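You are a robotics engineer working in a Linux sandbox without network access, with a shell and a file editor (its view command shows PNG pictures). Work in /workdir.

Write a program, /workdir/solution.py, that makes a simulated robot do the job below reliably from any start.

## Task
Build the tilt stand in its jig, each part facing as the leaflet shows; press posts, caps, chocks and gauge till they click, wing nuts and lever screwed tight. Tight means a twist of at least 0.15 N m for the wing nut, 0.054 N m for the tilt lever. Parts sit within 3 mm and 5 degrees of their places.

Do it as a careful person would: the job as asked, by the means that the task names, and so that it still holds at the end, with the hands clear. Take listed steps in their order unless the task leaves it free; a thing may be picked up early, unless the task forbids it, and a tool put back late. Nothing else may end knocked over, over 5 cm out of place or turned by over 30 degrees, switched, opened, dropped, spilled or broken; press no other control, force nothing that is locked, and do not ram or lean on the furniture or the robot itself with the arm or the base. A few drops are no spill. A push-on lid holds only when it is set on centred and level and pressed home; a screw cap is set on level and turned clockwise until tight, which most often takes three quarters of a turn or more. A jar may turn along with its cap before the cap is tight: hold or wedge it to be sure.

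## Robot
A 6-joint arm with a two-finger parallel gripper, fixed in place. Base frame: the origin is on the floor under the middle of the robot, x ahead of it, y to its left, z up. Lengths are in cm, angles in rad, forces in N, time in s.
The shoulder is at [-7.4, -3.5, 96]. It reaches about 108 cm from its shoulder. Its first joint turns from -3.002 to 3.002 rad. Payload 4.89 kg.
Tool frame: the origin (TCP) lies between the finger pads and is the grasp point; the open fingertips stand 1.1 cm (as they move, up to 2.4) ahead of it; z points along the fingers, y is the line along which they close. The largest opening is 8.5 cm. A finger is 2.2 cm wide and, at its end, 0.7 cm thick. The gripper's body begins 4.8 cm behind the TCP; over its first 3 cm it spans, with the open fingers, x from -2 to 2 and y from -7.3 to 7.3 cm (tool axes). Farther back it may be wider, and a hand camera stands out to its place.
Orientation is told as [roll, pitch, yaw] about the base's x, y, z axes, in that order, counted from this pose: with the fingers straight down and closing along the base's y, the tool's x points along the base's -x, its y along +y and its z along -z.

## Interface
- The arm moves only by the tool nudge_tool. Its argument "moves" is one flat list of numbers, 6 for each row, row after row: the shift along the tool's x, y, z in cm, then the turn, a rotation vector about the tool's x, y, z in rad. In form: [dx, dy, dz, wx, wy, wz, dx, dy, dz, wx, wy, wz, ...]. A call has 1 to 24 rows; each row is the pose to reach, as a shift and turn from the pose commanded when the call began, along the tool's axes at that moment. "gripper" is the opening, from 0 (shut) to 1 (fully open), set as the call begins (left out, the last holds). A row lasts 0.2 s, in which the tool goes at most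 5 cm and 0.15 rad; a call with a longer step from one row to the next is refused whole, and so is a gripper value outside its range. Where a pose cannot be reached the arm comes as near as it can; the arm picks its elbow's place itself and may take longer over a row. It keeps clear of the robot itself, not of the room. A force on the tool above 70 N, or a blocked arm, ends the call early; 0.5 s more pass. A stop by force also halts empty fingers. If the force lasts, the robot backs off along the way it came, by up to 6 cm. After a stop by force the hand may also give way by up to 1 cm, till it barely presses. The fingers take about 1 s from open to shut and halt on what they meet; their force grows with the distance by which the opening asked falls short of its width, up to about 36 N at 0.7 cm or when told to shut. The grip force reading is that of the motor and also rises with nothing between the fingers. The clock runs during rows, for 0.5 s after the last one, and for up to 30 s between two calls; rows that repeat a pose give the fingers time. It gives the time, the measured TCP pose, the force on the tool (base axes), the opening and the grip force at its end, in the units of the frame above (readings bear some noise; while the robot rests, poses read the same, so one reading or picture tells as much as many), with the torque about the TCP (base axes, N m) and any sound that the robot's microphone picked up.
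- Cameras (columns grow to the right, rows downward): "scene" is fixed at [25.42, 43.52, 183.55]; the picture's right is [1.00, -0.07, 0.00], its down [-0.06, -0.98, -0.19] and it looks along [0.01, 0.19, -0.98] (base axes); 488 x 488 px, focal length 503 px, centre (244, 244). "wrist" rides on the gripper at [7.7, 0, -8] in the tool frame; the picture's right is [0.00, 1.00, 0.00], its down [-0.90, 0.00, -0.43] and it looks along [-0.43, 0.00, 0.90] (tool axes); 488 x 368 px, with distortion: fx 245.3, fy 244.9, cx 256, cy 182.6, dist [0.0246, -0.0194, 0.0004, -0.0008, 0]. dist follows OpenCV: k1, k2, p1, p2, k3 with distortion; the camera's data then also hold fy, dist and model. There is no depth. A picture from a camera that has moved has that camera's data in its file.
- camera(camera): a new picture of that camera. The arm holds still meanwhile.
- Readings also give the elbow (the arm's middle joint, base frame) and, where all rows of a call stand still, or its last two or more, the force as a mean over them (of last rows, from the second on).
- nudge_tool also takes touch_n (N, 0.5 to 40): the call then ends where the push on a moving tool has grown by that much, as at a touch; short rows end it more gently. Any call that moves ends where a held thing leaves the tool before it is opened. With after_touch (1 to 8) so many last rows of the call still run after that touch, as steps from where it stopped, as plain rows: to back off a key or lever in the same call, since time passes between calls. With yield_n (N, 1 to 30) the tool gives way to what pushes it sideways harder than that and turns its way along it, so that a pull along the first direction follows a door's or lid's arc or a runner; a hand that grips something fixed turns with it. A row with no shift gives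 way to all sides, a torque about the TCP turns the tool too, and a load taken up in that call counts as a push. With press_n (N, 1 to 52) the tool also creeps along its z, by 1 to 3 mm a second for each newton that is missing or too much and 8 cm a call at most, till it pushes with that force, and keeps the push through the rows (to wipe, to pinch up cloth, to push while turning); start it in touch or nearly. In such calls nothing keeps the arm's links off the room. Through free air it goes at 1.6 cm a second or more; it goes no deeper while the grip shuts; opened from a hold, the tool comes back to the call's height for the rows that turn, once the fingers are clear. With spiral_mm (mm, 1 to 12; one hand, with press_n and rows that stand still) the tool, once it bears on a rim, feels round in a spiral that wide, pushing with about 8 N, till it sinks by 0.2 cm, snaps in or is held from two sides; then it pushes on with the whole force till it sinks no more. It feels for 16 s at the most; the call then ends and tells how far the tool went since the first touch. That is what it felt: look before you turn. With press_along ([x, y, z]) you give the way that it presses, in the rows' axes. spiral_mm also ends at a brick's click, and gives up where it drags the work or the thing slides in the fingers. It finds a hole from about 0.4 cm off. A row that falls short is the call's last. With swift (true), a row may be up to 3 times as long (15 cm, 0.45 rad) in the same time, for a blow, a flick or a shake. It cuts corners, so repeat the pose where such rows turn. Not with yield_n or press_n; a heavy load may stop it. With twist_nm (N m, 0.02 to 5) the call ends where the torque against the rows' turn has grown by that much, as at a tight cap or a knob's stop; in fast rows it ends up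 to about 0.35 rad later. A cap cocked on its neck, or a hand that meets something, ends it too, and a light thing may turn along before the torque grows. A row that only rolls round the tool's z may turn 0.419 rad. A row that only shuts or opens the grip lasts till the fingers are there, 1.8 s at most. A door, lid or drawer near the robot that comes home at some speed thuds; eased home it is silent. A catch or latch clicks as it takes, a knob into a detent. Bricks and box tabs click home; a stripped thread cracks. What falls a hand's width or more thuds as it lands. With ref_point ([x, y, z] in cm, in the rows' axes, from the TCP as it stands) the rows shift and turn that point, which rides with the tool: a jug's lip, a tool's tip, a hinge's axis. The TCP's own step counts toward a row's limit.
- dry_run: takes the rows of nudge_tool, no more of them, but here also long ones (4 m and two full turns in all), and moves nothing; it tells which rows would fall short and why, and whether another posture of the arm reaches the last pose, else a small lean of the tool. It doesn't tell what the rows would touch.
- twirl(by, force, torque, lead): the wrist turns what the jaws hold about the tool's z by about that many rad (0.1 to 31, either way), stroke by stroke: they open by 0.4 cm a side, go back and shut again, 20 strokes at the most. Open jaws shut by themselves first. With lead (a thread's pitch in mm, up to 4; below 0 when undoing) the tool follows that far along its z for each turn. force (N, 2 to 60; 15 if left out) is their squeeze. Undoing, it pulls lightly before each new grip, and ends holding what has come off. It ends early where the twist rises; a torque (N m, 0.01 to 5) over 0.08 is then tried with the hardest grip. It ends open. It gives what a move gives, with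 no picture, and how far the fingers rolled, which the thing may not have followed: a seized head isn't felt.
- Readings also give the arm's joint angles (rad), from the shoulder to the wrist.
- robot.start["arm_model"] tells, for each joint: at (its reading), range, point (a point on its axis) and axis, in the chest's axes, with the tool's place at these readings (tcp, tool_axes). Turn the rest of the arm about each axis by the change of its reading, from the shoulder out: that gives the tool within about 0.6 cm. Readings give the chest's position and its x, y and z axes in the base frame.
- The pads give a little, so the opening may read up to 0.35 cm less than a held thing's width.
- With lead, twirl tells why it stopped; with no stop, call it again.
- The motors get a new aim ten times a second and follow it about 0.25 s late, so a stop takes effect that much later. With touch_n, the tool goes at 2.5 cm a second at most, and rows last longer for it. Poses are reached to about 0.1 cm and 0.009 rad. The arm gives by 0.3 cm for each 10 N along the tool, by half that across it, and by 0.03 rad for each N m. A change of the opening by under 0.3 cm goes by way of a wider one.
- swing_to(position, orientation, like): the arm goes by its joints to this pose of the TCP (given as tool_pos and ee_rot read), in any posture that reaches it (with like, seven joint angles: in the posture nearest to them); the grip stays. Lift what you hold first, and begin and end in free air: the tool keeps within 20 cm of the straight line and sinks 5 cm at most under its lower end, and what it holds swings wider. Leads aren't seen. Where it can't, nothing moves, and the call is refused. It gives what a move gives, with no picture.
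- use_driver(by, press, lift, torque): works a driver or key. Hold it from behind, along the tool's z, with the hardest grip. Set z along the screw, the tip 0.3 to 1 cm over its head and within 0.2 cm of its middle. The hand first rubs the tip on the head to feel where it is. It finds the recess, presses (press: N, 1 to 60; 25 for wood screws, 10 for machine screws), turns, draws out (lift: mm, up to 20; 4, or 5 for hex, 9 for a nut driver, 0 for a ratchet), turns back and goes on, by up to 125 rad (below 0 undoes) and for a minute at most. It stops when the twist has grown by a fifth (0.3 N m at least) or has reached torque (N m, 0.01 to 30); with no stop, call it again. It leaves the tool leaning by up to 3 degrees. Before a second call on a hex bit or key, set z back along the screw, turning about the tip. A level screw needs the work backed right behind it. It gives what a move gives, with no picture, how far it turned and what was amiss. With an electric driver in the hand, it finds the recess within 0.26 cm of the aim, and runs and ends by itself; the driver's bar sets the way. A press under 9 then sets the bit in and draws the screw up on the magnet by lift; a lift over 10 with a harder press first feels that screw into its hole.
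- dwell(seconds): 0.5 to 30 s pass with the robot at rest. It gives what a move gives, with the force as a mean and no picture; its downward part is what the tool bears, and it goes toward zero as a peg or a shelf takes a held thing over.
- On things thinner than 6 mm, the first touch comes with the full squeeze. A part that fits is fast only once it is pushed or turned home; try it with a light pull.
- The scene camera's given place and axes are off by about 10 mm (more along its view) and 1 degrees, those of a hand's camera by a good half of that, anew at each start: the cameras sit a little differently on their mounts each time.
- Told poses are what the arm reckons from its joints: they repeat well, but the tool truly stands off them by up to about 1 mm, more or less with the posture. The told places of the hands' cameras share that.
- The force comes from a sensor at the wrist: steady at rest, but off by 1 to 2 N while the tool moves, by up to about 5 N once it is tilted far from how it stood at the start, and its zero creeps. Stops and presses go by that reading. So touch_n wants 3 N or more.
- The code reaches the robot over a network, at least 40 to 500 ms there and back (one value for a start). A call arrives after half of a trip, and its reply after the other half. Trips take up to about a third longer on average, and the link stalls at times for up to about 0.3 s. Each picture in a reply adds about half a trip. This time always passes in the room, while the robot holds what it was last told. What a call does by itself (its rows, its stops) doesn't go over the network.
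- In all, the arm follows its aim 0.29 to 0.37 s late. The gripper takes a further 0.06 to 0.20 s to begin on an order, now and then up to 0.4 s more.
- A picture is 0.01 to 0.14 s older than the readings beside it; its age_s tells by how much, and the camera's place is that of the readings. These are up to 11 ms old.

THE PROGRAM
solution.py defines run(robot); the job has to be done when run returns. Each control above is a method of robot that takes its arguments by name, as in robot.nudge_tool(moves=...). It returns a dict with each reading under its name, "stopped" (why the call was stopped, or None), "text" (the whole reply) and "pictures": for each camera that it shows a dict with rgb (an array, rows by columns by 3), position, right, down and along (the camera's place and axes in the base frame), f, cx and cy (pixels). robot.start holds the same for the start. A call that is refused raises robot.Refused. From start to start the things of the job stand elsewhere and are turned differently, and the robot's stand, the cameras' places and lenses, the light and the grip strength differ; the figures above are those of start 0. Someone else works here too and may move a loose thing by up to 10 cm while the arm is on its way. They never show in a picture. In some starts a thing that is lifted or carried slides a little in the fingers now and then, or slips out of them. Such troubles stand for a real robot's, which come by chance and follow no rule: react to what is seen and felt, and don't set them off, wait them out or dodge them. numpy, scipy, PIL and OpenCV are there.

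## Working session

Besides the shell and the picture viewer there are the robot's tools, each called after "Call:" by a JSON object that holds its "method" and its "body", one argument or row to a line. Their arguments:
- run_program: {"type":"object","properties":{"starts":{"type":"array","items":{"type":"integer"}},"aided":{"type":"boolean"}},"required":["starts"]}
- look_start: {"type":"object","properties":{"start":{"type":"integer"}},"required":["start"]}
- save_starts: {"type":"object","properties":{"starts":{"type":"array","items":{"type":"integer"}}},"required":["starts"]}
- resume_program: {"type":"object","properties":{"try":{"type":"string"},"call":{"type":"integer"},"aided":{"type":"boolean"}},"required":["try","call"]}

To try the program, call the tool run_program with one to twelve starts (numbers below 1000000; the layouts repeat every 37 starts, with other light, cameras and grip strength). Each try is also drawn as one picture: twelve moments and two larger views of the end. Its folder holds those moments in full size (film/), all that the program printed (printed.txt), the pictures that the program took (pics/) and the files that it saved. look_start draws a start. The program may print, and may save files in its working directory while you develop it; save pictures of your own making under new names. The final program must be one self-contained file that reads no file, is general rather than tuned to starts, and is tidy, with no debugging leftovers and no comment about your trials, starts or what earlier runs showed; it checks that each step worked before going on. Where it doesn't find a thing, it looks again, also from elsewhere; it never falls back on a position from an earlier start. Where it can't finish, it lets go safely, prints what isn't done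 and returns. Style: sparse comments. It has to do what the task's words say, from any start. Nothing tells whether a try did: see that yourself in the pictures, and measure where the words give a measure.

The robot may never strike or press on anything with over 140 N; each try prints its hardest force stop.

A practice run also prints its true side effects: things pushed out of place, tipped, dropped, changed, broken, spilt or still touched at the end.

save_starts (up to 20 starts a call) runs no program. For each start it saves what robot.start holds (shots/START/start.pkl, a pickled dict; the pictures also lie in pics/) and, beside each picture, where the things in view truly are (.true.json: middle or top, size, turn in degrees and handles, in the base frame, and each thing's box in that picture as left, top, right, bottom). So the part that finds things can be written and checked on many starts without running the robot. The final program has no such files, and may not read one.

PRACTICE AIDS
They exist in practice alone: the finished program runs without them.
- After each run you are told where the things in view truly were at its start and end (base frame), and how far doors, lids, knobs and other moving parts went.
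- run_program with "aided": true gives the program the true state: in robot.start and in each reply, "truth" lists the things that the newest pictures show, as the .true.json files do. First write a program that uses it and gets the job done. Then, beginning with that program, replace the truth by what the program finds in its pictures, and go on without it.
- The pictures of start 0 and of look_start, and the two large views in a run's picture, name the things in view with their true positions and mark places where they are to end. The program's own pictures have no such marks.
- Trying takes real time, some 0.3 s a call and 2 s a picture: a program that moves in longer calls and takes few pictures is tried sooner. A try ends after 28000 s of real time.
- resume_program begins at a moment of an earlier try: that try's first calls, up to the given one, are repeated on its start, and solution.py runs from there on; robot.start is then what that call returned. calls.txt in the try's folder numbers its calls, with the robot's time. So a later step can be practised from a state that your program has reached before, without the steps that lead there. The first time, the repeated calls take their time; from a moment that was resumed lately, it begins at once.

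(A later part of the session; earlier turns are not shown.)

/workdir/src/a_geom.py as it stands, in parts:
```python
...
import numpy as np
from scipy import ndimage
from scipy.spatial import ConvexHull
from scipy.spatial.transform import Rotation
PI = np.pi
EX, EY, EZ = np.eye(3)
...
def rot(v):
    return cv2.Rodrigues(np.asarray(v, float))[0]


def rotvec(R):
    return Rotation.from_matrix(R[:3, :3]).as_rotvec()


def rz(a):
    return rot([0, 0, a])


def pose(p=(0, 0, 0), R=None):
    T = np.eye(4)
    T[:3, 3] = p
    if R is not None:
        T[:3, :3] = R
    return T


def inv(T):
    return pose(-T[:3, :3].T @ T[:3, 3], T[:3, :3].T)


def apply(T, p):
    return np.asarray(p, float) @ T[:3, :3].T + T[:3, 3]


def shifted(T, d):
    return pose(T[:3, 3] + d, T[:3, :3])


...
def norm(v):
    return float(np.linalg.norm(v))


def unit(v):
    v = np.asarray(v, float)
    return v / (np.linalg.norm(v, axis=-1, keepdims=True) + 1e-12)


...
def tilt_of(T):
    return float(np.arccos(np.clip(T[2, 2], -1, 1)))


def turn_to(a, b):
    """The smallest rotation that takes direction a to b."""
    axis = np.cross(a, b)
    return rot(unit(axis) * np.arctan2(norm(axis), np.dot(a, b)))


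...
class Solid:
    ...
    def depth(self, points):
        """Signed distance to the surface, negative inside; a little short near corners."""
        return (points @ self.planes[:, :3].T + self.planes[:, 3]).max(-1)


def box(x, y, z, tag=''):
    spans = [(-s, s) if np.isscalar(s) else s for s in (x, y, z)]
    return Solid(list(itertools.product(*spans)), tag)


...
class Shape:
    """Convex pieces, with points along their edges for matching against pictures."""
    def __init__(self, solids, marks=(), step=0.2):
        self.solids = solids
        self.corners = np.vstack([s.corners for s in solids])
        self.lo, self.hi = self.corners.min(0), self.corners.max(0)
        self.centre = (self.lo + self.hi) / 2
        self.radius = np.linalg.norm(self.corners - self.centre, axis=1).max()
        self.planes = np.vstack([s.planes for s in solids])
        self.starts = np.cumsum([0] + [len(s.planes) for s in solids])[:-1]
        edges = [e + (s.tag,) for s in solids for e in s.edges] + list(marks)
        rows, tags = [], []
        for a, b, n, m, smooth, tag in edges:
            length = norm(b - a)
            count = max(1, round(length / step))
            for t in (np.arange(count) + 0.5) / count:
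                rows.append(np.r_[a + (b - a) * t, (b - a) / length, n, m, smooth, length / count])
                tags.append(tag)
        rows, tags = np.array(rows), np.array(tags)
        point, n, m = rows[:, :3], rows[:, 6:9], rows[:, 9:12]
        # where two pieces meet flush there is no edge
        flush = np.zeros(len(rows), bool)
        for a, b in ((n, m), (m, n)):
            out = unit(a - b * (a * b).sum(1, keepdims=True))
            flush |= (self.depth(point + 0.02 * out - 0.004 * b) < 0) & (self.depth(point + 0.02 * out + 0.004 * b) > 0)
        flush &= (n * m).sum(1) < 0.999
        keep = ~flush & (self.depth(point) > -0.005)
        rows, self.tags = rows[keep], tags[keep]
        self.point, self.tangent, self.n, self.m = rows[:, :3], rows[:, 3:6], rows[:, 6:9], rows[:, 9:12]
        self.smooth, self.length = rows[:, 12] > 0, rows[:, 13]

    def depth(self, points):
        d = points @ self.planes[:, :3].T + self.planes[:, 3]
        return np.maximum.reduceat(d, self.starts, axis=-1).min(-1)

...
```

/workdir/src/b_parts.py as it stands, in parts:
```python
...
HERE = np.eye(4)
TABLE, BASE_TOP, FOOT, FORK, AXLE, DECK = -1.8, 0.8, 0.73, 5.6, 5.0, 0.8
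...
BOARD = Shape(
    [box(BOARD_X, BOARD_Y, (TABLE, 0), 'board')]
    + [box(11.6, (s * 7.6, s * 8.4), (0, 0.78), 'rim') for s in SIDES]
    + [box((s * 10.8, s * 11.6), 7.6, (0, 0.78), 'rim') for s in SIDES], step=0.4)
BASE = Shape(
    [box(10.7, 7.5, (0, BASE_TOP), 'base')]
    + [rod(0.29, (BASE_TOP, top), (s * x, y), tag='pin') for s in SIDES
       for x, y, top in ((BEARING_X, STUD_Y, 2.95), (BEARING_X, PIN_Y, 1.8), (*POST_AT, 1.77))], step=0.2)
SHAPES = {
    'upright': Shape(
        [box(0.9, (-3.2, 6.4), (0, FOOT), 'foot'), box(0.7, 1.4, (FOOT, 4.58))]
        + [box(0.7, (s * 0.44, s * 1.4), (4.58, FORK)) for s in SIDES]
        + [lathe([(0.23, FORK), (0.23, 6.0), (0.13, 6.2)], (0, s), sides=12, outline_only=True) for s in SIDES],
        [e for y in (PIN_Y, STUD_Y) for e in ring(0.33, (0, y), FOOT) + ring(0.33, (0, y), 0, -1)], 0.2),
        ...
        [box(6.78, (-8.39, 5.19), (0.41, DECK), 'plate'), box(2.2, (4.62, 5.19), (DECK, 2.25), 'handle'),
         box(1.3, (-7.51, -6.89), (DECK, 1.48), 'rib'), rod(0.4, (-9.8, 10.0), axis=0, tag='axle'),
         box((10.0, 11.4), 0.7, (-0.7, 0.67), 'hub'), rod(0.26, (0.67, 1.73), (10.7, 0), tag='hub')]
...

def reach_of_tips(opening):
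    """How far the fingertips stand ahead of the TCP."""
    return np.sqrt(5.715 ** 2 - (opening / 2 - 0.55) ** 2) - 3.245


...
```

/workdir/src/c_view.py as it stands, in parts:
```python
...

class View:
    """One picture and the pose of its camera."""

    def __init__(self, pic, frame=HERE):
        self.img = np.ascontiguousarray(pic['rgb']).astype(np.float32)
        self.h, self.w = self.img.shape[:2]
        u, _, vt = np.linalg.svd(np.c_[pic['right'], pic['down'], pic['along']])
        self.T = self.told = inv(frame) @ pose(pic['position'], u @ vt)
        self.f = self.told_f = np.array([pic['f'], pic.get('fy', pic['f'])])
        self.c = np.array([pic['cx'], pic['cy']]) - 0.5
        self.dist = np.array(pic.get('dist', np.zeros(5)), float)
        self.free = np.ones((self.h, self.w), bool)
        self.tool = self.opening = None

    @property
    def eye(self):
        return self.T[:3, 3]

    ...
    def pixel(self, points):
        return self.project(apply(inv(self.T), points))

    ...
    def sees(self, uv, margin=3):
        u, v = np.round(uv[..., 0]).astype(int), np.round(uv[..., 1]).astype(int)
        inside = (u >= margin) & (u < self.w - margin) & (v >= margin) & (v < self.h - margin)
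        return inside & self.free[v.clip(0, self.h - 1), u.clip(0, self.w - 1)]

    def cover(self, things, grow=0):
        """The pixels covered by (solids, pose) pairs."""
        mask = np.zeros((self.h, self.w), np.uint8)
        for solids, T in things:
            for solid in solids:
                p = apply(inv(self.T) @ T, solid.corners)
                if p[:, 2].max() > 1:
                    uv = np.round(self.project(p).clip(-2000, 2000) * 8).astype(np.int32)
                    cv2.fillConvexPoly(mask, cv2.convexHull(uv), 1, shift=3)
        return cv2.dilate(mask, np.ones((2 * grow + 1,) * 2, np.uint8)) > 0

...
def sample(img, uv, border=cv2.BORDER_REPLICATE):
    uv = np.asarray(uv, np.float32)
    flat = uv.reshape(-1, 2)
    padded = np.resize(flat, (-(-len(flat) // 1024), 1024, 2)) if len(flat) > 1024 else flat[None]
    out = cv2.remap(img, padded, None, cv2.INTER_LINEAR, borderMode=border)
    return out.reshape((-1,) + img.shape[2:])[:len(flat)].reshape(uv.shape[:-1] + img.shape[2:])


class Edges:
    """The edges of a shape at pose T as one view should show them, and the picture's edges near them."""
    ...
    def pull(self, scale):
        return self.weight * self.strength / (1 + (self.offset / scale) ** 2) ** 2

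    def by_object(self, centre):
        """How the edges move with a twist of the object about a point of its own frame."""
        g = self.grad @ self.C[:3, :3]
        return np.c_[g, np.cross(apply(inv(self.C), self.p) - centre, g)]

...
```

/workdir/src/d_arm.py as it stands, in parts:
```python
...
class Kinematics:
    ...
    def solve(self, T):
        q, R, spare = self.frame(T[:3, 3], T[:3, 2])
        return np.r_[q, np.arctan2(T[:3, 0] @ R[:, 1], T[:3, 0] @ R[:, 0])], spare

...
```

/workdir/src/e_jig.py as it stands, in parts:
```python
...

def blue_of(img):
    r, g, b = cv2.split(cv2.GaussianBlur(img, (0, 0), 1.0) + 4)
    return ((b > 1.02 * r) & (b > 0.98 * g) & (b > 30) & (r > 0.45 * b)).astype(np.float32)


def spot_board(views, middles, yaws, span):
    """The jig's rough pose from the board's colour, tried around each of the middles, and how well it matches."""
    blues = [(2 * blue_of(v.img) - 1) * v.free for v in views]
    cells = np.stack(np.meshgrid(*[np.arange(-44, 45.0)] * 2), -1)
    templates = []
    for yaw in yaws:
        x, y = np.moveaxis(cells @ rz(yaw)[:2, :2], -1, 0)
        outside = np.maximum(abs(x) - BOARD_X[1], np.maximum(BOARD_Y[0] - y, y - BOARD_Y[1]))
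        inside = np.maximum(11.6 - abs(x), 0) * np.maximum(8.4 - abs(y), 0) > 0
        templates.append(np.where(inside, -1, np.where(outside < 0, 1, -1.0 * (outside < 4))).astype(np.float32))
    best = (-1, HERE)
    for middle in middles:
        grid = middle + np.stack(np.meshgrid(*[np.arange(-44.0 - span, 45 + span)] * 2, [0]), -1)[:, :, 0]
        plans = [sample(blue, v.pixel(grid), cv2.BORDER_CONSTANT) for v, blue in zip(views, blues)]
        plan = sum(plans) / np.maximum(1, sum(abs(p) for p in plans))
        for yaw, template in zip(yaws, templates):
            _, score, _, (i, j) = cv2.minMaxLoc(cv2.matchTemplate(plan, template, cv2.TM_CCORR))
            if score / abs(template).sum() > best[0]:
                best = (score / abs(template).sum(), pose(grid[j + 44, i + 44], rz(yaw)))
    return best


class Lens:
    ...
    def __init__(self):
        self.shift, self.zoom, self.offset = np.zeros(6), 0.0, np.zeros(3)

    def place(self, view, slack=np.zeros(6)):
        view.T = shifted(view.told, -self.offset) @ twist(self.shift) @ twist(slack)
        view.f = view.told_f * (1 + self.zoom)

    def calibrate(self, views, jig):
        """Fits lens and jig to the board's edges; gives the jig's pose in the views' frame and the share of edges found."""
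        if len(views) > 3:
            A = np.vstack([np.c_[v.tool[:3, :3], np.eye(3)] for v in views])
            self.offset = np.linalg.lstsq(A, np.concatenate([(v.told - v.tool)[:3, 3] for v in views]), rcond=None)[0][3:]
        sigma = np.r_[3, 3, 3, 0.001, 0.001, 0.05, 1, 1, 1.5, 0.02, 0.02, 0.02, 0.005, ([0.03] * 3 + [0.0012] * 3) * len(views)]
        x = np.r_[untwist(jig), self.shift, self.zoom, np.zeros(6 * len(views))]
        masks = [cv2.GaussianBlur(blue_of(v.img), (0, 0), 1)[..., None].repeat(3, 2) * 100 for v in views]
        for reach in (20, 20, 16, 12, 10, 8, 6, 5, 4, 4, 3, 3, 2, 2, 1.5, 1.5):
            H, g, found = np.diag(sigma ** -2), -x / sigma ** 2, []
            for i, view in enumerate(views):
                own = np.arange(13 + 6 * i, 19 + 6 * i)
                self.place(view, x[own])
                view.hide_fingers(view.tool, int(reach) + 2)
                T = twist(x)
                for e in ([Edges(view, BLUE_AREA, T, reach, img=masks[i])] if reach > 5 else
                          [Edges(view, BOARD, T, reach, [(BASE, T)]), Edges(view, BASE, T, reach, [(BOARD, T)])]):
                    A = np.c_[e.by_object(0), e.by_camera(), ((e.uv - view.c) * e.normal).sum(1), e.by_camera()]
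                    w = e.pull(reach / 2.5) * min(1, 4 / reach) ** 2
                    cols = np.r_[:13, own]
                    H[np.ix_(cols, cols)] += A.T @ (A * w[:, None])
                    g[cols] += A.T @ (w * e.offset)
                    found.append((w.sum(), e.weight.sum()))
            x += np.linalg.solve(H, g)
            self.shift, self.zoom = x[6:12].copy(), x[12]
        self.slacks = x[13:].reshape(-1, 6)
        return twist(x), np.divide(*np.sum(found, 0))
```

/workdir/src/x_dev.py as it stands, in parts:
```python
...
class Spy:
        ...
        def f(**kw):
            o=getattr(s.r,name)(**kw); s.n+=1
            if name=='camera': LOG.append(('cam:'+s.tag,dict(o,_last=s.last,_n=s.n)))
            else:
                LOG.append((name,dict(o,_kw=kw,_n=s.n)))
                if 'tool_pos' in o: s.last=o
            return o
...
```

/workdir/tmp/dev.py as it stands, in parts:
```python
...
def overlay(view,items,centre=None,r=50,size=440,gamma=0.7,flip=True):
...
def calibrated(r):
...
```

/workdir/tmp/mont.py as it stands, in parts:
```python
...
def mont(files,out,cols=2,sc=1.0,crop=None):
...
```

View /workdir/tmp/a.png

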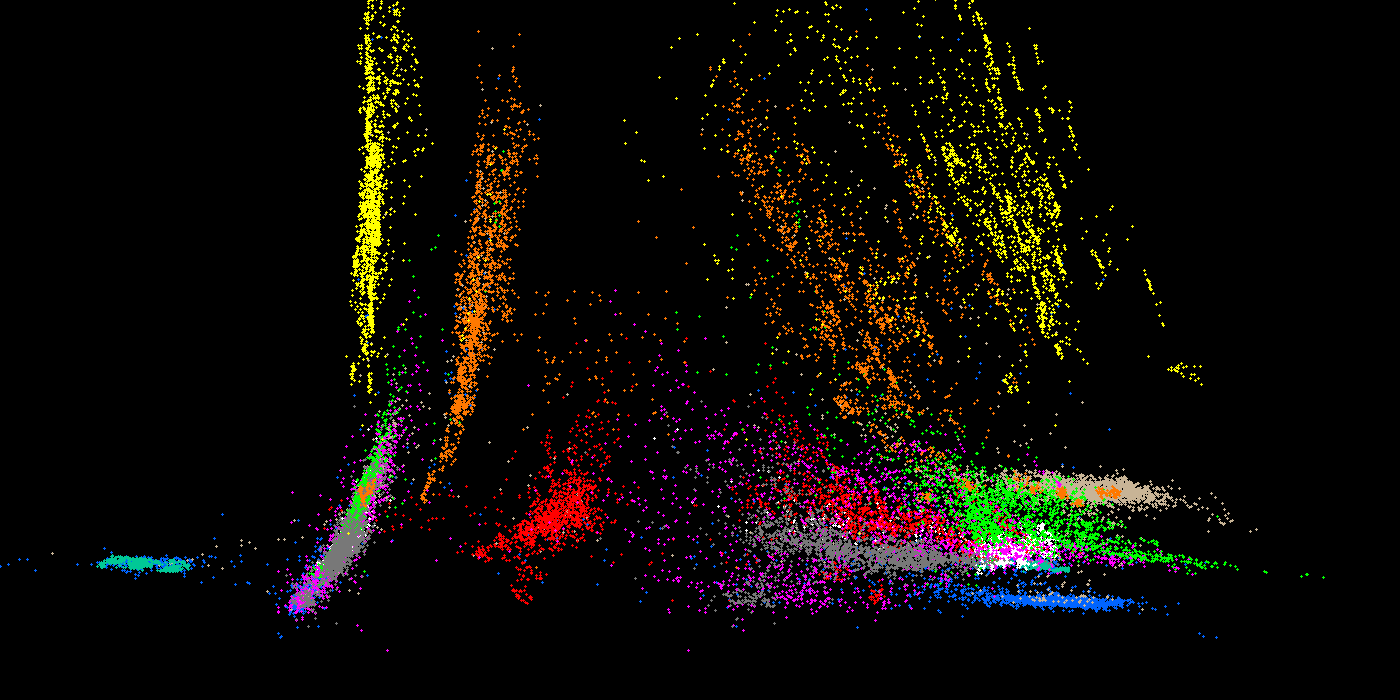

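```bash
cd /workdir && python3 - <<'E'
s=open('src/a_geom.py').read()
s=s.replace("from scipy import ndimage\n","from scipy import ndimage, sparse\n")
open('src/a_geom.py','w').write(s)
s=open('src/e_jig.py').read()
a=s.index("def blue_of"); b=s.index("def spot_board")
s=s[:a]+'''def blue_of(view):
    red, yellow, _ = cv2.split(cv2.GaussianBlur(view.tone, (0, 0), 1.0))
    plain = (red > -0.55) & (view.img.max(2) > 40)
    return (plain & (red + yellow < np.percentile((red + yellow)[plain], 5) + 0.27)).astype(np.float32)


'''+s[b:]
s=s.replace("blue_of(v.img)","blue_of(v)")
s=s.replace("""np.zeros(6), 0.0, np.zeros(3)
""","""np.zeros(6), 0.0, np.zeros(3)
        self.tint = np.zeros(3, np.float32)
""").replace("""        view.f = view.told_f * (1 + self.zoom)
""","""        view.f = view.told_f * (1 + self.zoom)
        view.tint = self.tint
""").replace("""        self.slacks = x[13:]""","""        self.tint = np.median(np.vstack([v.tone[m[..., 0] > 99] for v, m in zip(views, masks)]), 0)
        self.slacks = x[13:]""")
open('src/e_jig.py','w').write(s)
s=open('src/c_view.py').read()
s=s.replace("""        self.tool = self.opening = None
""","""        self.tool = self.opening = None
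        r, g, b = cv2.split(np.log(cv2.GaussianBlur(self.img, (0, 0), 0.5) + 3))
        self.tone, self.tint = cv2.merge([r - g, g - b, (r + g + b) / 3]), np.zeros(3, np.float32)
""").replace("""    def cover(self""",'''    def colour(self, kind):
        """Where the picture has the colour of that kind of part, between 0 and 1."""
        red, yellow, _ = cv2.split(self.tone - self.tint)
        margin = {'platform': lambda: -0.45 - red,
                  'chock': lambda: np.minimum(0.5 * (yellow - 0.55 - 1.2 * red), 0.7 - red),
                  'upright': lambda: np.minimum(red - 0.58 - 0.08 * yellow, yellow - 0.62 * red),
                  'gauge': lambda: np.minimum(red - 0.8, 0.62 * red - yellow)}[kind]()
        return np.clip(0.5 + 4 * margin, 0, 1)

    def cover(self''')
open('src/c_view.py','w').write(s)
s=open('src/b_parts.py').read()
s=s.replace("""

def reach_of_tips""","""
TABLE_TOP = Shape([box(80, (-19.5, 60), (TABLE - 4, TABLE), 'table')], step=200)
COLOURED = ('platform', 'upright', 'gauge', 'chock')
ROUND = ('washer', 'post', 'lever')
HALF_TURNS = [np.diag(d).astype(float) for d in ((1, 1, 1), (-1, -1, 1), (1, -1, -1), (-1, 1, -1))]
# turns that leave a part's outline as it is
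LOOKALIKE = {'upright': HALF_TURNS[:1], 'platform': HALF_TURNS[:1], 'nut': HALF_TURNS[:2], 'chock': HALF_TURNS[:2],
             'gauge': HALF_TURNS, 'cap': HALF_TURNS + [rot(EY * PI / 2) @ R for R in HALF_TURNS],
             'washer': HALF_TURNS[::2], 'post': HALF_TURNS[::2], 'lever': HALF_TURNS[:1]}


def reach_of_tips""")
open('src/b_parts.py','w').write(s)
E
cat > src/f_fit.py <<'E'


# ---------------------------------------------------------------- poses from pictures

FREE = np.array([1, 1, 1, 0.5, 0.5, 0.5])
FLAT = np.array([1, 1, 0.003, 0.001, 0.001, 0.5])


def about(T, centre, x):
    """T moved by the twist x, given in the outer axes about the point centre of its own frame."""
    c = apply(T, centre)
    return pose(c + x[:3], rot(x[3:])) @ pose(-c) @ T


def in_reach(shape, T, others):
    c = apply(T, shape.centre)
    return [(s, To) for s, To in others if norm(apply(To, s.centre) - c) < s.radius + shape.radius + 12]


def refine(shape, T, views, others, sigma=FREE, reaches=(5, 4, 3, 2, 1.5, 1.5), axes=np.eye(3)):
    """Fits a pose to the edges in the views; sigma tells how far it may stray from T along and about the axes."""
    x = np.zeros(6)
    frame = np.kron(np.eye(2), axes)
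    prior = frame @ np.diag(np.asarray(sigma, float) ** -2) @ frame.T
    for reach in reaches:
        now = about(T, shape.centre, x)
        H, g = prior.copy(), -prior @ x
        for view in views:
            e = Edges(view, shape, now, reach, others)
            A, w = e.by_object(shape.centre) @ np.kron(np.eye(2), now[:3, :3].T), 4 * e.pull(0.3 + reach / 3)
            H += A.T @ (A * w[:, None])
            g += A.T @ (w * e.offset)
        x = x + np.linalg.solve(H, g)
    return about(T, shape.centre, x)


def evidence(shape, T, views, others):
    """The length of edge that the views confirm at that pose, and the length that they should show."""
    edges = [Edges(view, shape, T, 2.5, others) for view in views]
    return (sum((e.weight * e.strength * np.exp(-0.5 * (e.offset / 0.75) ** 2)).sum() for e in edges),
            sum(e.weight.sum() for e in edges) + 1e-6)


def gap(shape, T, others, point_sets=(0, 1)):
    """The least distance between a shape and the others, negative where they overlap."""
    least = 9.0
    points, c = apply(T, shape.hull), apply(T, shape.centre)
    for other, To in others:
        back = inv(To)
        if other.depth(apply(back, c)) < shape.radius + least:
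            least = min(least, other.depth(apply(back, points)).min())
            near = apply(inv(T) @ To, other.hull)
            near = near[np.all((near > shape.lo - least) & (near < shape.hi + least), axis=1)]
            if len(near):
                least = min(least, shape.depth(near).min())
    return least


@functools.lru_cache(None)
def attitudes(kind):
    """Rotations that cover the ways a part can lie, each look once."""
    k = np.arange(130) + 0.5
    z = 1 - k / 65
    ups = np.vstack([EZ, EX, EY, -EZ, -EX, -EY, np.c_[np.cos(2.4 * k), np.sin(2.4 * k), 0 * k] * np.sqrt(1 - z * z)[:, None] + np.outer(z, EZ)])
    if kind in ROUND:
        ups = np.c_[np.hypot(ups[:, 0], ups[:, 1]), 0 * ups[:, 0], ups[:, 2]]
    kept = []
    for up in ups[ups[:, 2] > (0.93 if kind == 'platform' else -2)]:
        if all(up @ R @ other < 0.975 for other in kept for R in LOOKALIKE[kind]):
            kept.append(up)
    yaws = np.arange(0, 2 * PI, PI / (30 if kind == 'platform' else 15))
    return np.array([rz(yaw) @ (turn_to(up, EZ) if up[2] > -0.99 else HALF_TURNS[2]) for up in kept for yaw in yaws])


def guesses(kind, centre, views, fixed, count, spread=5):
    """Rough poses around centre whose edges run along those of the pictures, the best first."""
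    shape, turns = SHAPES[kind], attitudes(kind)
    size, bins = 12, 8
    cell = shape.radius / (size - 2)
    pick = np.linspace(0, len(shape.point) - 1, min(len(shape.point), 400)).astype(int)
    shifts = np.stack(np.meshgrid(*[np.arange(-spread, spread + 1.0)] * 3), -1).reshape(-1, 3)
    shifts = shifts[np.linalg.norm(shifts, axis=1) <= spread]
    total = np.zeros((len(turns), len(shifts)), np.float32)
    for view in views:
        distance = norm(centre - view.eye)
        R = turn_to(view.T[:3, 2], unit(centre - view.eye)) @ view.T[:3, :3]
        ticks = np.arange(-2 * (size + spread), 2 * (size + spread) + 1) * cell / 2
        uv = view.pixel(centre + np.stack(np.meshgrid(ticks, ticks), -1) @ R[:, :2].T)
        blur = max(0.5, 0.3 * cell * view.f[0] / distance)
        source = view.colour(kind)[..., None] * 0.7 if kind in COLOURED else view.tone * np.float32([1.5, 1.5, 1])
        patch = sample(cv2.GaussianBlur(source, (0, 0), blur), uv).reshape(len(ticks), len(ticks), -1)
        gy, gx = np.gradient(patch, axis=(0, 1))
        xx, xy, yy = (gx * gx).sum(2), (gx * gy).sum(2), (gy * gy).sum(2)
        strong = (xx + yy) / (xx + yy + 0.035 ** 2)
        facing = np.arctan2(2 * xy, xx - yy) / 2
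        usable = view.sees(uv)
        if kind not in COLOURED:
            usable &= sample(seams(view, fixed), uv) < 0.3
        answer = np.array([cv2.GaussianBlur((strong * np.cos(facing - b * PI / bins) ** 6 - 0.16) * usable, (0, 0), 0.9)[::2, ::2]
                           for b in range(bins)], np.float32)
        windows = np.lib.stride_tricks.sliding_window_view(answer, (2 * spread + 1,) * 2, (1, 2)).reshape(-1, (2 * spread + 1) ** 2)
        local = (R.T @ turns).astype(np.float32).transpose(0, 2, 1)
        p, t, n, m = (a[pick].astype(np.float32) @ local for a in (shape.point - shape.centre, shape.tangent, shape.n, shape.m))
        p[..., 2] += distance
        a, b = (p * n).sum(-1) < 0, (p * m).sum(-1) < 0
        o, i = np.nonzero((a != b) | (a & ~shape.smooth[pick] & (kind not in COLOURED)))
        p, t = p[o, i], t[o, i]
        col, row = np.clip(np.round(p[:, :2] * distance / p[:, 2:] / cell).astype(int) + size, 0, 2 * size).T
        way = np.round(np.arctan2(t[:, 0], -t[:, 1]) * bins / PI).astype(int) % bins
        weight = shape.length[pick][i] * np.hypot(t[:, 0], t[:, 1])
        templates = sparse.csr_matrix((weight.astype(np.float32), (o, (way * (2 * size + 1) + row) * (2 * size + 1) + col)), (len(turns), len(windows)))
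        col, row = np.round(shifts @ R[:, :2]).astype(int).T + spread
        total += (templates @ windows)[:, row * (2 * spread + 1) + col]
    found = []
    best = total.argmax(1)
    for o in np.argsort(-total.max(1))[:40 * count]:
        T = pose(centre + shifts[best[o]] * cell - turns[o] @ shape.centre, turns[o])
        if all(not alike(kind, T, other, 2.5 * cell, 0.4) for other in found):
            found.append(T)
            if len(found) == count:
                break
    return found


def seams(view, fixed):
    """A picture of the edges of things that are known already."""
    mask = np.zeros((view.h, view.w), np.float32)
    for shape, T in fixed:
        e = Edges(view, shape, T, 0)
        for uv, along in zip(e.uv, e.normal[:, ::-1] * (-2.5, 2.5)):
            cv2.line(mask, np.round(uv - along).astype(int), np.round(uv + along).astype(int), 1, 2)
    return mask


def alike(kind, A, B, shift, turn):
    centre = SHAPES[kind].centre
    if norm(apply(A, centre) - apply(B, centre)) > shift:
        return False
    if kind in ROUND:
        return max(A[:3, 2] @ B[:3, :3] @ R[:, 2] for R in LOOKALIKE[kind]) > np.cos(turn)
    return max(np.trace(A[:3, :3].T @ B[:3, :3] @ R) for R in LOOKALIKE[kind]) > 1 + 2 * np.cos(turn)


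def outline_match(kind, T, views, others):
    """How well the part's outline at that pose covers the patch of its colour, between 0 and 1."""
    shape = SHAPES[kind]
    both = either = 1e-6
    for view in views:
        drawn = view.cover([(shape.solids, T)])
        rows, cols = np.nonzero(cv2.dilate(drawn.astype(np.uint8), np.ones((13, 13), np.uint8)) & view.free)
        if len(rows):
            seen, drawn = view.colour(kind)[rows, cols], drawn[rows, cols]
            both += (seen * drawn).sum()
            either += np.maximum(seen, drawn).sum()
    return both / either


def rested(kind, T, others):
    """The pose turned flat onto the nearest face and lowered onto what is below; None if it lies askew."""
    shape = SHAPES[kind]
    axis = np.argmax(abs(T[2, :3]))
    if abs(T[2, axis]) < np.cos(0.17) or (axis != 2 and kind in ROUND):
        return None
    T = about(T, shape.centre, np.r_[0, 0, 0, rotvec(turn_to(T[:3, axis] * np.sign(T[2, axis]), EZ))])
    low = apply(T, shape.corners)[:, 2].min()
    floor = min((TABLE, 0, BASE_TOP), key=lambda z: abs(z - low))
    return shifted(T, EZ * (floor - low)) if abs(floor - low) < 0.35 else None


def merit(kind, T, views, others):
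    """How well a pose explains the views and obeys gravity; also the share of its edges that is seen."""
    shape = SHAPES[kind]
    found, due = evidence(shape, T, views, others)
    value = found - 0.3 * due
    if kind in COLOURED:
        value += due * (outline_match(kind, T, views, others) - 0.8)
    astray = max(0, abs(gap(shape, T, others)) - (0.8 if kind in ('platform', 'washer') else 0.12))
    return value - abs(value) * min(astray, 0.8), found / due


def locate(kind, centre, views, others, count=10, spread=5):
    """The best pose of a part near centre: (merit, share of edges seen, pose)."""
    shape = SHAPES[kind]
    others = in_reach(shape, pose(centre), others)
    results = []
    for T in guesses(kind, centre, views, others, count, spread):
        T = refine(shape, T, views, others, reaches=(6, 5, 4, 3, 2) if shape.radius > 3 else (3, 3, 2, 2))
        results.append((*merit(kind, T, views, others), T))
    results.sort(key=lambda r: -r[0])
    return max((polish(kind, T, views, others) for _, _, T in results[:3]), key=lambda r: r[0])


def polish(kind, T, views, others):
    shape = SHAPES[kind]
    T = refine(shape, T, views, others, reaches=(2, 2, 1.5, 1.5))
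    best = (*merit(kind, T, views, others), T)
    flat = rested(kind, T, others)
    if flat is not None:
        flat = refine(shape, flat, views, others, FLAT, (3, 2, 1.5, 1.5))
        value, share = merit(kind, flat, views, others)
        if value > best[0] - 0.1 * abs(best[0]):
            return max(value, best[0]), share, flat
    return best
E
python3 - <<'E'
s=open('/workdir/src/a_geom.py').read()
s=s.replace("""        self.smooth, self.length = rows[:, 12] > 0, rows[:, 13]
""","""        self.smooth, self.length = rows[:, 12] > 0, rows[:, 13]
        points = np.vstack([self.corners, self.point])
        self.hull = points[np.unique(np.floor(points / step), axis=0, return_index=True)[1]]
""")
open('/workdir/src/a_geom.py','w').write(s)
E
cat > tmp/t.py <<'E'
exec(open('/workdir/tmp/dev.py').read())
ims=[]; rng=np.random.default_rng(0); FIX=[(BOARD,HERE),(BASE,HERE),(TABLE_TOP,HERE)]
for r in ('0','10','15','16','33','34'):
    J,lens,V,C,L=calibrated('011_start'+r)
    for tag in dict.fromkeys(v.tag for v in V if v.tag[0]=='{'):
        t=json.loads(tag); n=t['name'].split()[-1]; W=[v for v in V if v.tag==tag]; c=apply(inv(J),t['centre'])
        t0=time.time(); m,sh,T=locate(n,c+rng.normal(0,0.25,3),W,FIX); dt=time.time()-t0
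        print(f"{r} {n:8} v{len(W)} m{m:6.1f} sh{sh:.2f} d{apply(T,SHAPES[n].centre)-c} tilt {np.degrees(tilt_of(T)):.0f}/{t['tilt']} gap {gap(SHAPES[n],T,FIX):.2f} {dt:.1f}s")
        if n=='nut' or t['tilt']:
          for v in W[:2]: ims.append(overlay(v,[(SHAPES[n],T,FIX)],c,int(SHAPES[n].radius*300/norm(v.eye-c))+4,240))
mont(ims,'tmp/a.png',8)
E
python3 tmp/t.py | grep -v slack
```

```text
0 chock    v3 m  38.1 sh0.58 d[ 0.053  0.013 -0.138] tilt 90/90 gap -0.11 0.6s
0 upright  v3 m 150.7 sh0.51 d[ 0.055 -0.014  0.037] tilt 15/13 gap -0.08 1.2s
0 cap      v3 m  82.2 sh0.69 d[ 0.056 -0.008 -0.064] tilt 0/0 gap -0.00 0.3s
0 nut      v3 m  56.9 sh0.59 d[ 0.059 -0.019 -0.097] tilt 118/119 gap -0.10 0.5s
0 nut      v3 m  80.3 sh0.64 d[0.072 0.006 0.005] tilt 0/0 gap -0.00 0.5s
0 gauge    v3 m  62.4 sh0.76 d[ 0.084 -0.032 -0.13 ] tilt 1/0 gap -0.10 0.5s
0 platform v2 m 326.0 sh0.58 d[0.062 0.007 0.029] tilt 0/0 gap 0.79 0.7s
0 lever    v3 m  26.4 sh0.44 d[-0.221 -0.122 -0.21 ] tilt 85/85 gap -0.27 0.3s
10 chock    v3 m 131.5 sh0.73 d[-0.075  0.037  0.057] tilt 180/180 gap -0.01 0.5s
10 nut      v3 m  81.4 sh0.74 d[0.021 0.021 0.059] tilt 0/0 gap -0.01 0.4s
10 cap      v3 m  88.1 sh0.78 d[ 0.008  0.059 -0.012] tilt 0/0 gap -0.00 0.2s
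10 gauge    v3 m 105.7 sh0.78 d[ 0.004 -0.011 -0.097] tilt 1/0 gap -0.11 0.4s
10 platform v2 m  92.1 sh0.38 d[-0.282 -0.002  0.196] tilt 20/14 gap -0.65 0.7s
15 upright  v3 m -76.5 sh0.29 d[ 0.29   0.351 -0.224] tilt 101/92 gap -0.66 1.0s
15 nut      v3 m  24.6 sh0.42 d[-0.003  0.018  0.241] tilt 115/90 gap -0.08 0.4s
15 cap      v3 m  96.7 sh0.72 d[-0.015  0.019  0.075] tilt 0/0 gap -0.00 0.2s
15 gauge    v3 m 122.2 sh0.78 d[-0.024  0.019 -0.028] tilt 1/0 gap -0.13 0.4s
15 platform v2 m 446.1 sh0.65 d[-0.106  0.025  0.17 ] tilt 0/0 gap 0.79 0.6s
16 upright  v3 m-108.0 sh0.31 d[ 0.2    0.602 -0.388] tilt 21/11 gap -1.09 1.0s
16 nut      v3 m  94.5 sh0.69 d[0.03  0.007 0.131] tilt 0/0 gap -0.00 0.4s
16 gauge    v3 m 111.7 sh0.77 d[ 0.042  0.076 -0.039] tilt 1/0 gap -0.15 0.4s
16 nut      v3 m 101.5 sh0.75 d[0.093 0.042 0.064] tilt 0/0 gap -0.07 0.4s
16 cap      v3 m  98.3 sh0.76 d[0.062 0.035 0.062] tilt 0/0 gap -0.00 0.3s
16 platform v2 m 116.0 sh0.41 d[-0.503 -0.12   0.1  ] tilt 2/6 gap 0.32 0.7s
33 upright  v3 m  10.0 sh0.44 d[ 0.304 -0.133 -0.55 ] tilt 1/12 gap -0.87 0.9s
33 gauge    v3 m 130.5 sh0.79 d[ 0.037 -0.013 -0.058] tilt 90/90 gap -0.00 0.4s
33 nut      v2 m  67.0 sh0.72 d[-0.095 -0.034  0.02 ] tilt 0/0 gap -0.00 0.3s
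33 cap      v3 m  98.8 sh0.77 d[-0.055 -0.044 -0.053] tilt 0/0 gap -0.01 0.2s
33 chock    v2 m  74.4 sh0.70 d[-0.051  0.004 -0.028] tilt 90/90 gap -0.00 0.4s
33 platform v2 m 187.7 sh0.42 d[-1.823  0.026  0.046] tilt 0/0 gap -0.01 0.6s
34 gauge    v3 m  58.1 sh0.66 d[-0.064 -0.006 -0.077] tilt 1/0 gap -0.17 0.4s
34 cap      v3 m  73.4 sh0.68 d[-0.023 -0.07   0.04 ] tilt 0/90 gap -0.00 0.2s
34 cap      v3 m  77.1 sh0.71 d[ 0.05  -0.057  0.04 ] tilt 0/90 gap -0.00 0.2s
34 nut      v3 m  79.0 sh0.67 d[-0.07  -0.037  0.004] tilt 45/44 gap -0.12 0.4s
34 nut      v3 m  90.3 sh0.66 d[-0.038 -0.045  0.108] tilt 0/0 gap -0.01 0.5s
34 platform v2 m 284.4 sh0.60 d[-0.108  0.046  0.133] tilt 0/0 gap 0.78 0.7s
```

View /workdir/tmp/a.png

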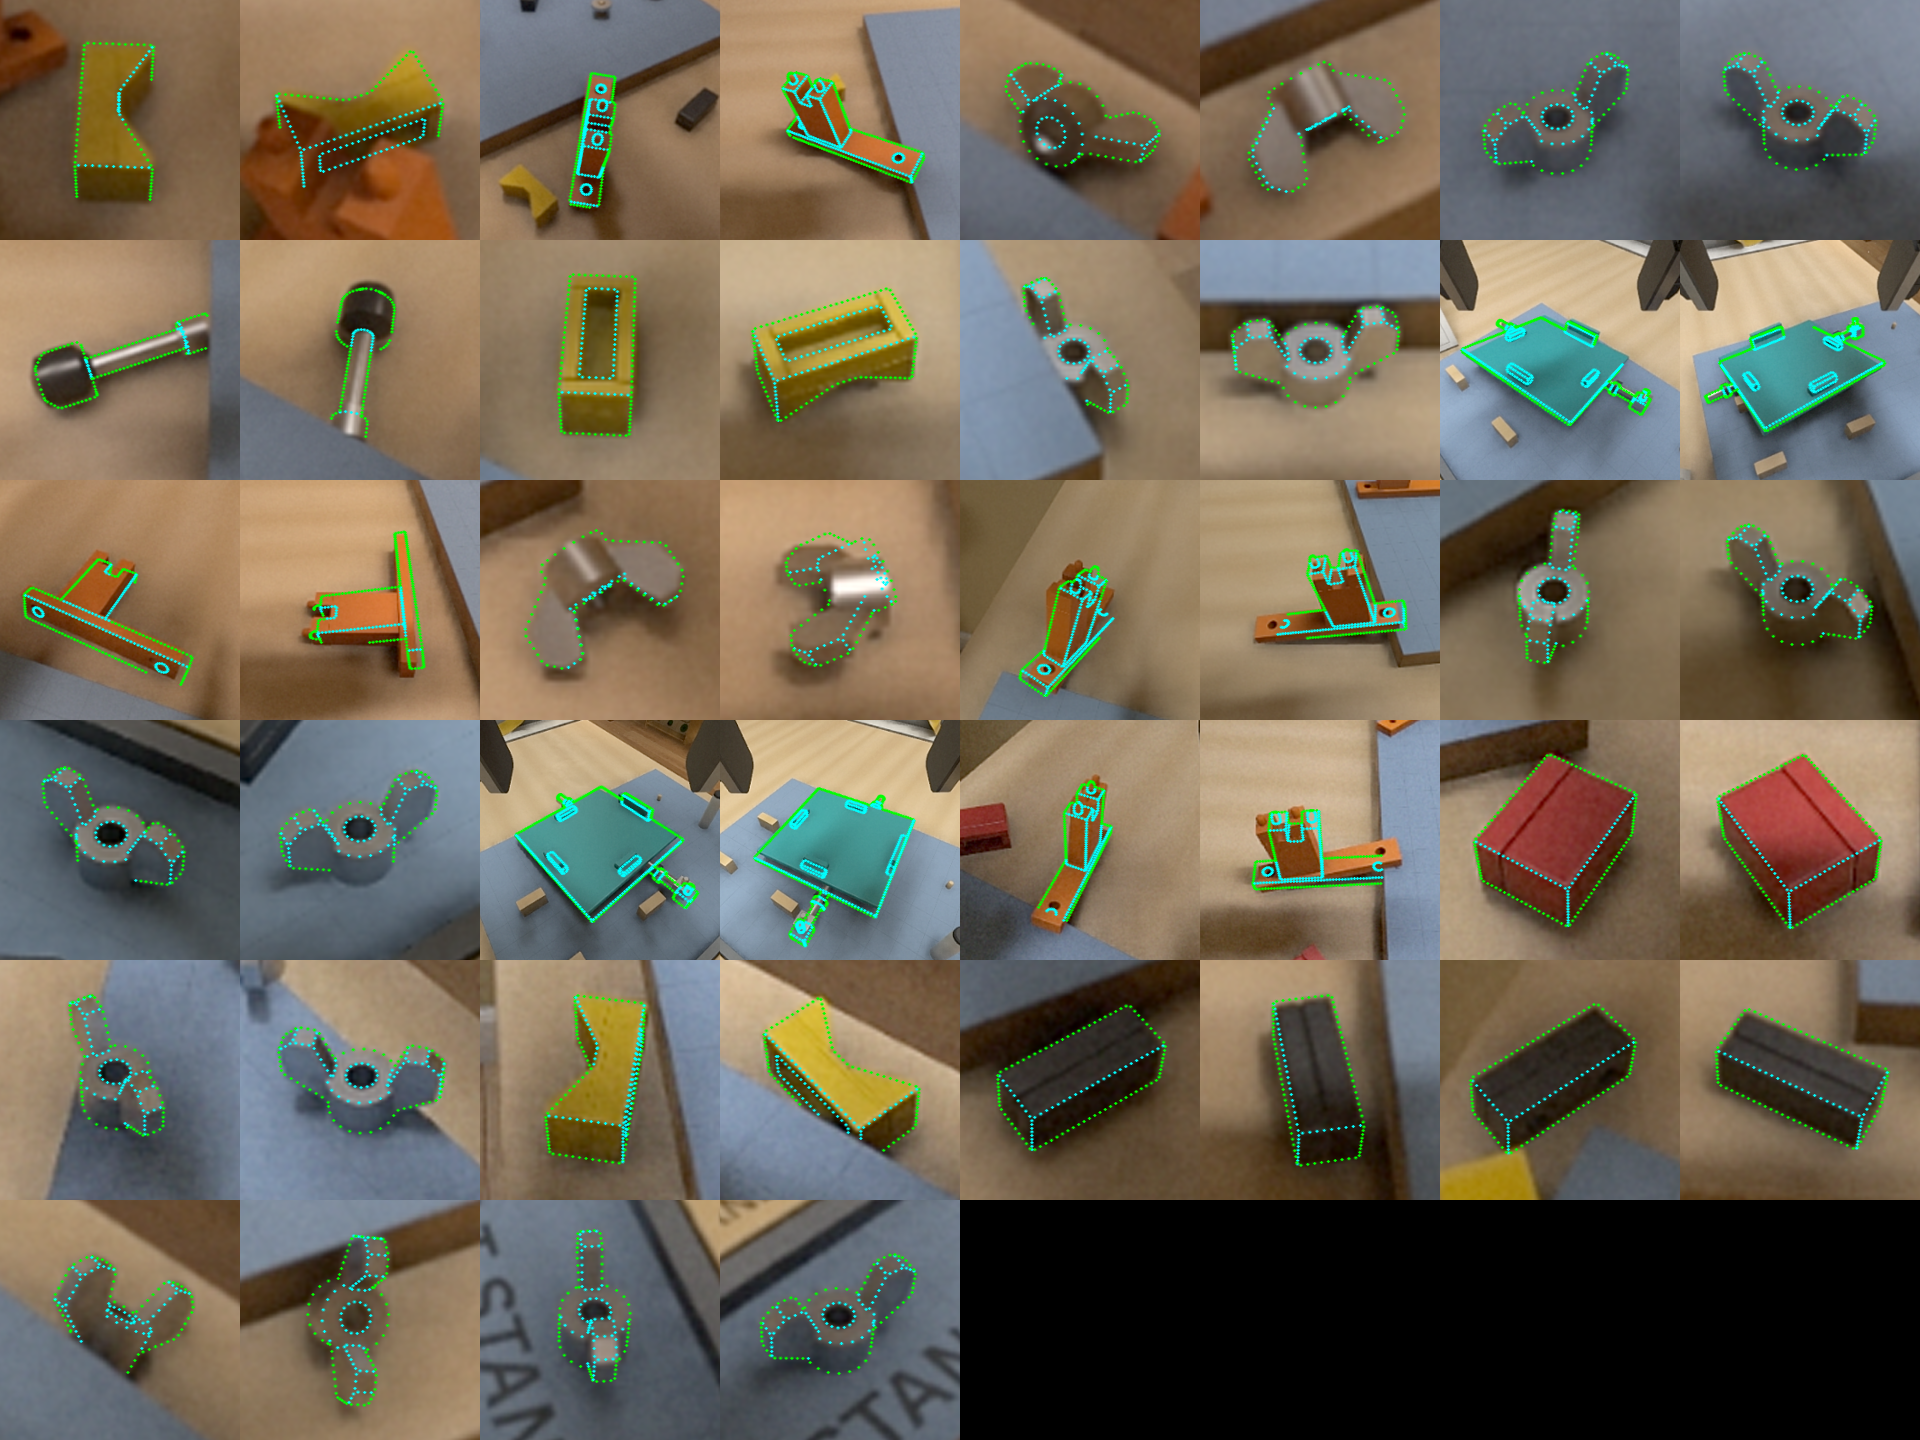

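```bash
cd /workdir && python3 - <<'E'
s=open('src/f_fit.py').read()
s=s.replace("""reaches=(5, 4, 3, 2, 1.5, 1.5), axes=np.eye(3)):
    \"\"\"Fits a pose to the edges in the views; sigma tells how far it may stray from T along and about the axes.\"\"\"
""","""reaches=(5, 4, 3, 2, 1.5, 1.5), axes=np.eye(3), colour=None):
    \"\"\"Fits a pose to the edges in the views, or to the outline of a colour.

    sigma tells how far the pose may stray from T along and about the axes.
    \"\"\"
""").replace("""            e = Edges(view, shape, now, reach, others)
            A, w = e.by_object(shape.centre) @ np.kron(np.eye(2), now[:3, :3].T), 4 * e.pull(0.3 + reach / 3)
""","""            e = Edges(view, shape, now, reach, others, view.stencil(colour) if colour else None)
            A, w = e.by_object(shape.centre) @ np.kron(np.eye(2), now[:3, :3].T), 4 * e.pull(0.3 + reach / (1.5 if colour else 3))
            if colour:
                w *= e.outline & (shape.tags[e.idx] != 'steel')
""").replace("""        T = refine(shape, T, views, others, reaches=(6, 5, 4, 3, 2) if shape.radius > 3 else (3, 3, 2, 2))
""","""        if kind in COLOURED:
            T = refine(shape, T, views, (), reaches=(14, 10, 7, 5, 3) if shape.radius > 3 else (5, 3), colour=kind)
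        else:
            T = refine(shape, T, views, (), reaches=(6, 4, 3) if shape.radius > 2.5 else (3,))
        if any(alike(kind, T, other, 0.1, 0.04) for other in tried):
            continue
        tried.append(T)
        T = refine(shape, T, views, others, reaches=(3, 2, 2))
""").replace("    results = []\n    for T in guesses","    results, tried = [], []\n    for T in guesses")
s=s.replace("""    for o in np.argsort(-total.max(1))[:40 * count]:
""","""    square = abs(turns[:, 2]).max(1) > 0.999
    order = np.argsort(-total.max(1))
    for o in np.r_[order[square[order]][:count // 2], order[:40 * count]]:
""").replace("drawn = view.cover([(shape.solids, T)])","drawn = view.cover([([s for s in shape.solids if s.tag != 'steel'], T)])")
s=s.replace("""        o, i = np.nonzero((a != b) | (a & ~shape.smooth[pick] & (kind not in COLOURED)))""","""        o, i = np.nonzero(((a != b) | (a & ~shape.smooth[pick] & (kind not in COLOURED))) & (shape.tags[pick] != 'steel'))""")
open('src/f_fit.py','w').write(s)
s=open('src/c_view.py').read()
s=s.replace("""        red, yellow, _ = cv2.split(self.tone - self.tint)
        margin = {'platform': lambda: -0.45 - red,
                  'chock': lambda: np.minimum(0.5 * (yellow - 0.55 - 1.2 * red), 0.7 - red),
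                  'upright': lambda: np.minimum(red - 0.58 - 0.08 * yellow, yellow - 0.62 * red),
                  'gauge': lambda: np.minimum(red - 0.8, 0.62 * red - yellow)}[kind]()
        return np.clip(0.5 + 4 * margin, 0, 1)
""","""        if kind not in self.colours:
            red, yellow, _ = cv2.split(self.tone - self.tint)
            margin = np.min([a * red + b * yellow + c for a, b, c in HUES[kind]], 0)
            self.colours[kind] = np.clip(0.5 + 4 * margin, 0, 1)
        return self.colours[kind]

    def stencil(self, kind):
        return cv2.merge([60 * self.colour(kind)] * 2)
""").replace("""        self.tool = self.opening = None
""","""        self.tool = self.opening = None
        self.colours = {}
""").replace("""class View:""","""# half-planes in log(red / green), log(green / blue), counted from the board's colour
HUES = {'platform': [(-1, 0, -0.45)], 'chock': [(-0.6, 0.5, -0.275), (-1, 0, 0.7)],
        'upright': [(1, -0.08, -0.58), (-0.62, 1, 0)], 'gauge': [(1, 0, -0.8), (0.62, -1, 0)]}


class View:""")
open('src/c_view.py','w').write(s)
s=open('src/b_parts.py').read()
s=s.replace("tag='axle'","tag='steel'").replace("'hub')","'steel')").replace("COLOURED = ('platform', 'upright', 'gauge', 'chock')\n","")
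open('src/b_parts.py','w').write(s)
s=open('src/f_fit.py').read().replace("COLOURED","HUES"); open('src/f_fit.py','w').write(s)
E
sed -i 's/^        if n==.nut. or t\[.tilt.\]:/        INST.append((r,n,T,W,t))\n        if n in ("upright","platform") and t["tilt"] or r=="15" and n=="nut":/; s/^ims=\[\];/INST=[]; ims=[];/' tmp/t.py; python3 tmp/t.py | grep -E "upright|platform|15 nut|lever"; cp tmp/t.py tmp/t_loc.py
```

```text
0 upright  v3 m 285.9 sh0.67 d[ 0.064  0.046 -0.067] tilt 14/13 gap -0.06 1.3s
0 platform v2 m 365.4 sh0.58 d[0.062 0.006 0.029] tilt 0/0 gap 0.79 0.8s
0 lever    v3 m  24.1 sh0.43 d[-0.25  -0.145 -0.193] tilt 85/85 gap -0.30 0.3s
10 platform v2 m 462.2 sh0.70 d[-0.014  0.04   0.019] tilt 14/14 gap 0.04 0.7s
15 upright  v3 m 364.8 sh0.77 d[-0.037  0.094  0.064] tilt 92/92 gap -0.07 1.2s
15 nut      v3 m  24.2 sh0.42 d[-0.004  0.019  0.241] tilt 115/90 gap -0.08 0.4s
15 platform v2 m 488.8 sh0.65 d[-0.106  0.024  0.17 ] tilt 0/0 gap 0.79 0.7s
16 upright  v3 m 397.9 sh0.76 d[-0.017  0.063  0.034] tilt 11/11 gap -0.04 1.0s
16 platform v2 m 540.1 sh0.72 d[ 0.068 -0.042  0.135] tilt 6/6 gap 0.06 0.8s
33 upright  v3 m 392.6 sh0.81 d[-0.074 -0.06  -0.096] tilt 12/12 gap -0.03 1.2s
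33 platform v2 m 518.8 sh0.69 d[-0.113  0.004 -0.095] tilt 1/0 gap 0.67 0.6s
34 platform v2 m 322.1 sh0.60 d[-0.108  0.046  0.133] tilt 0/0 gap 0.78 0.8s
```

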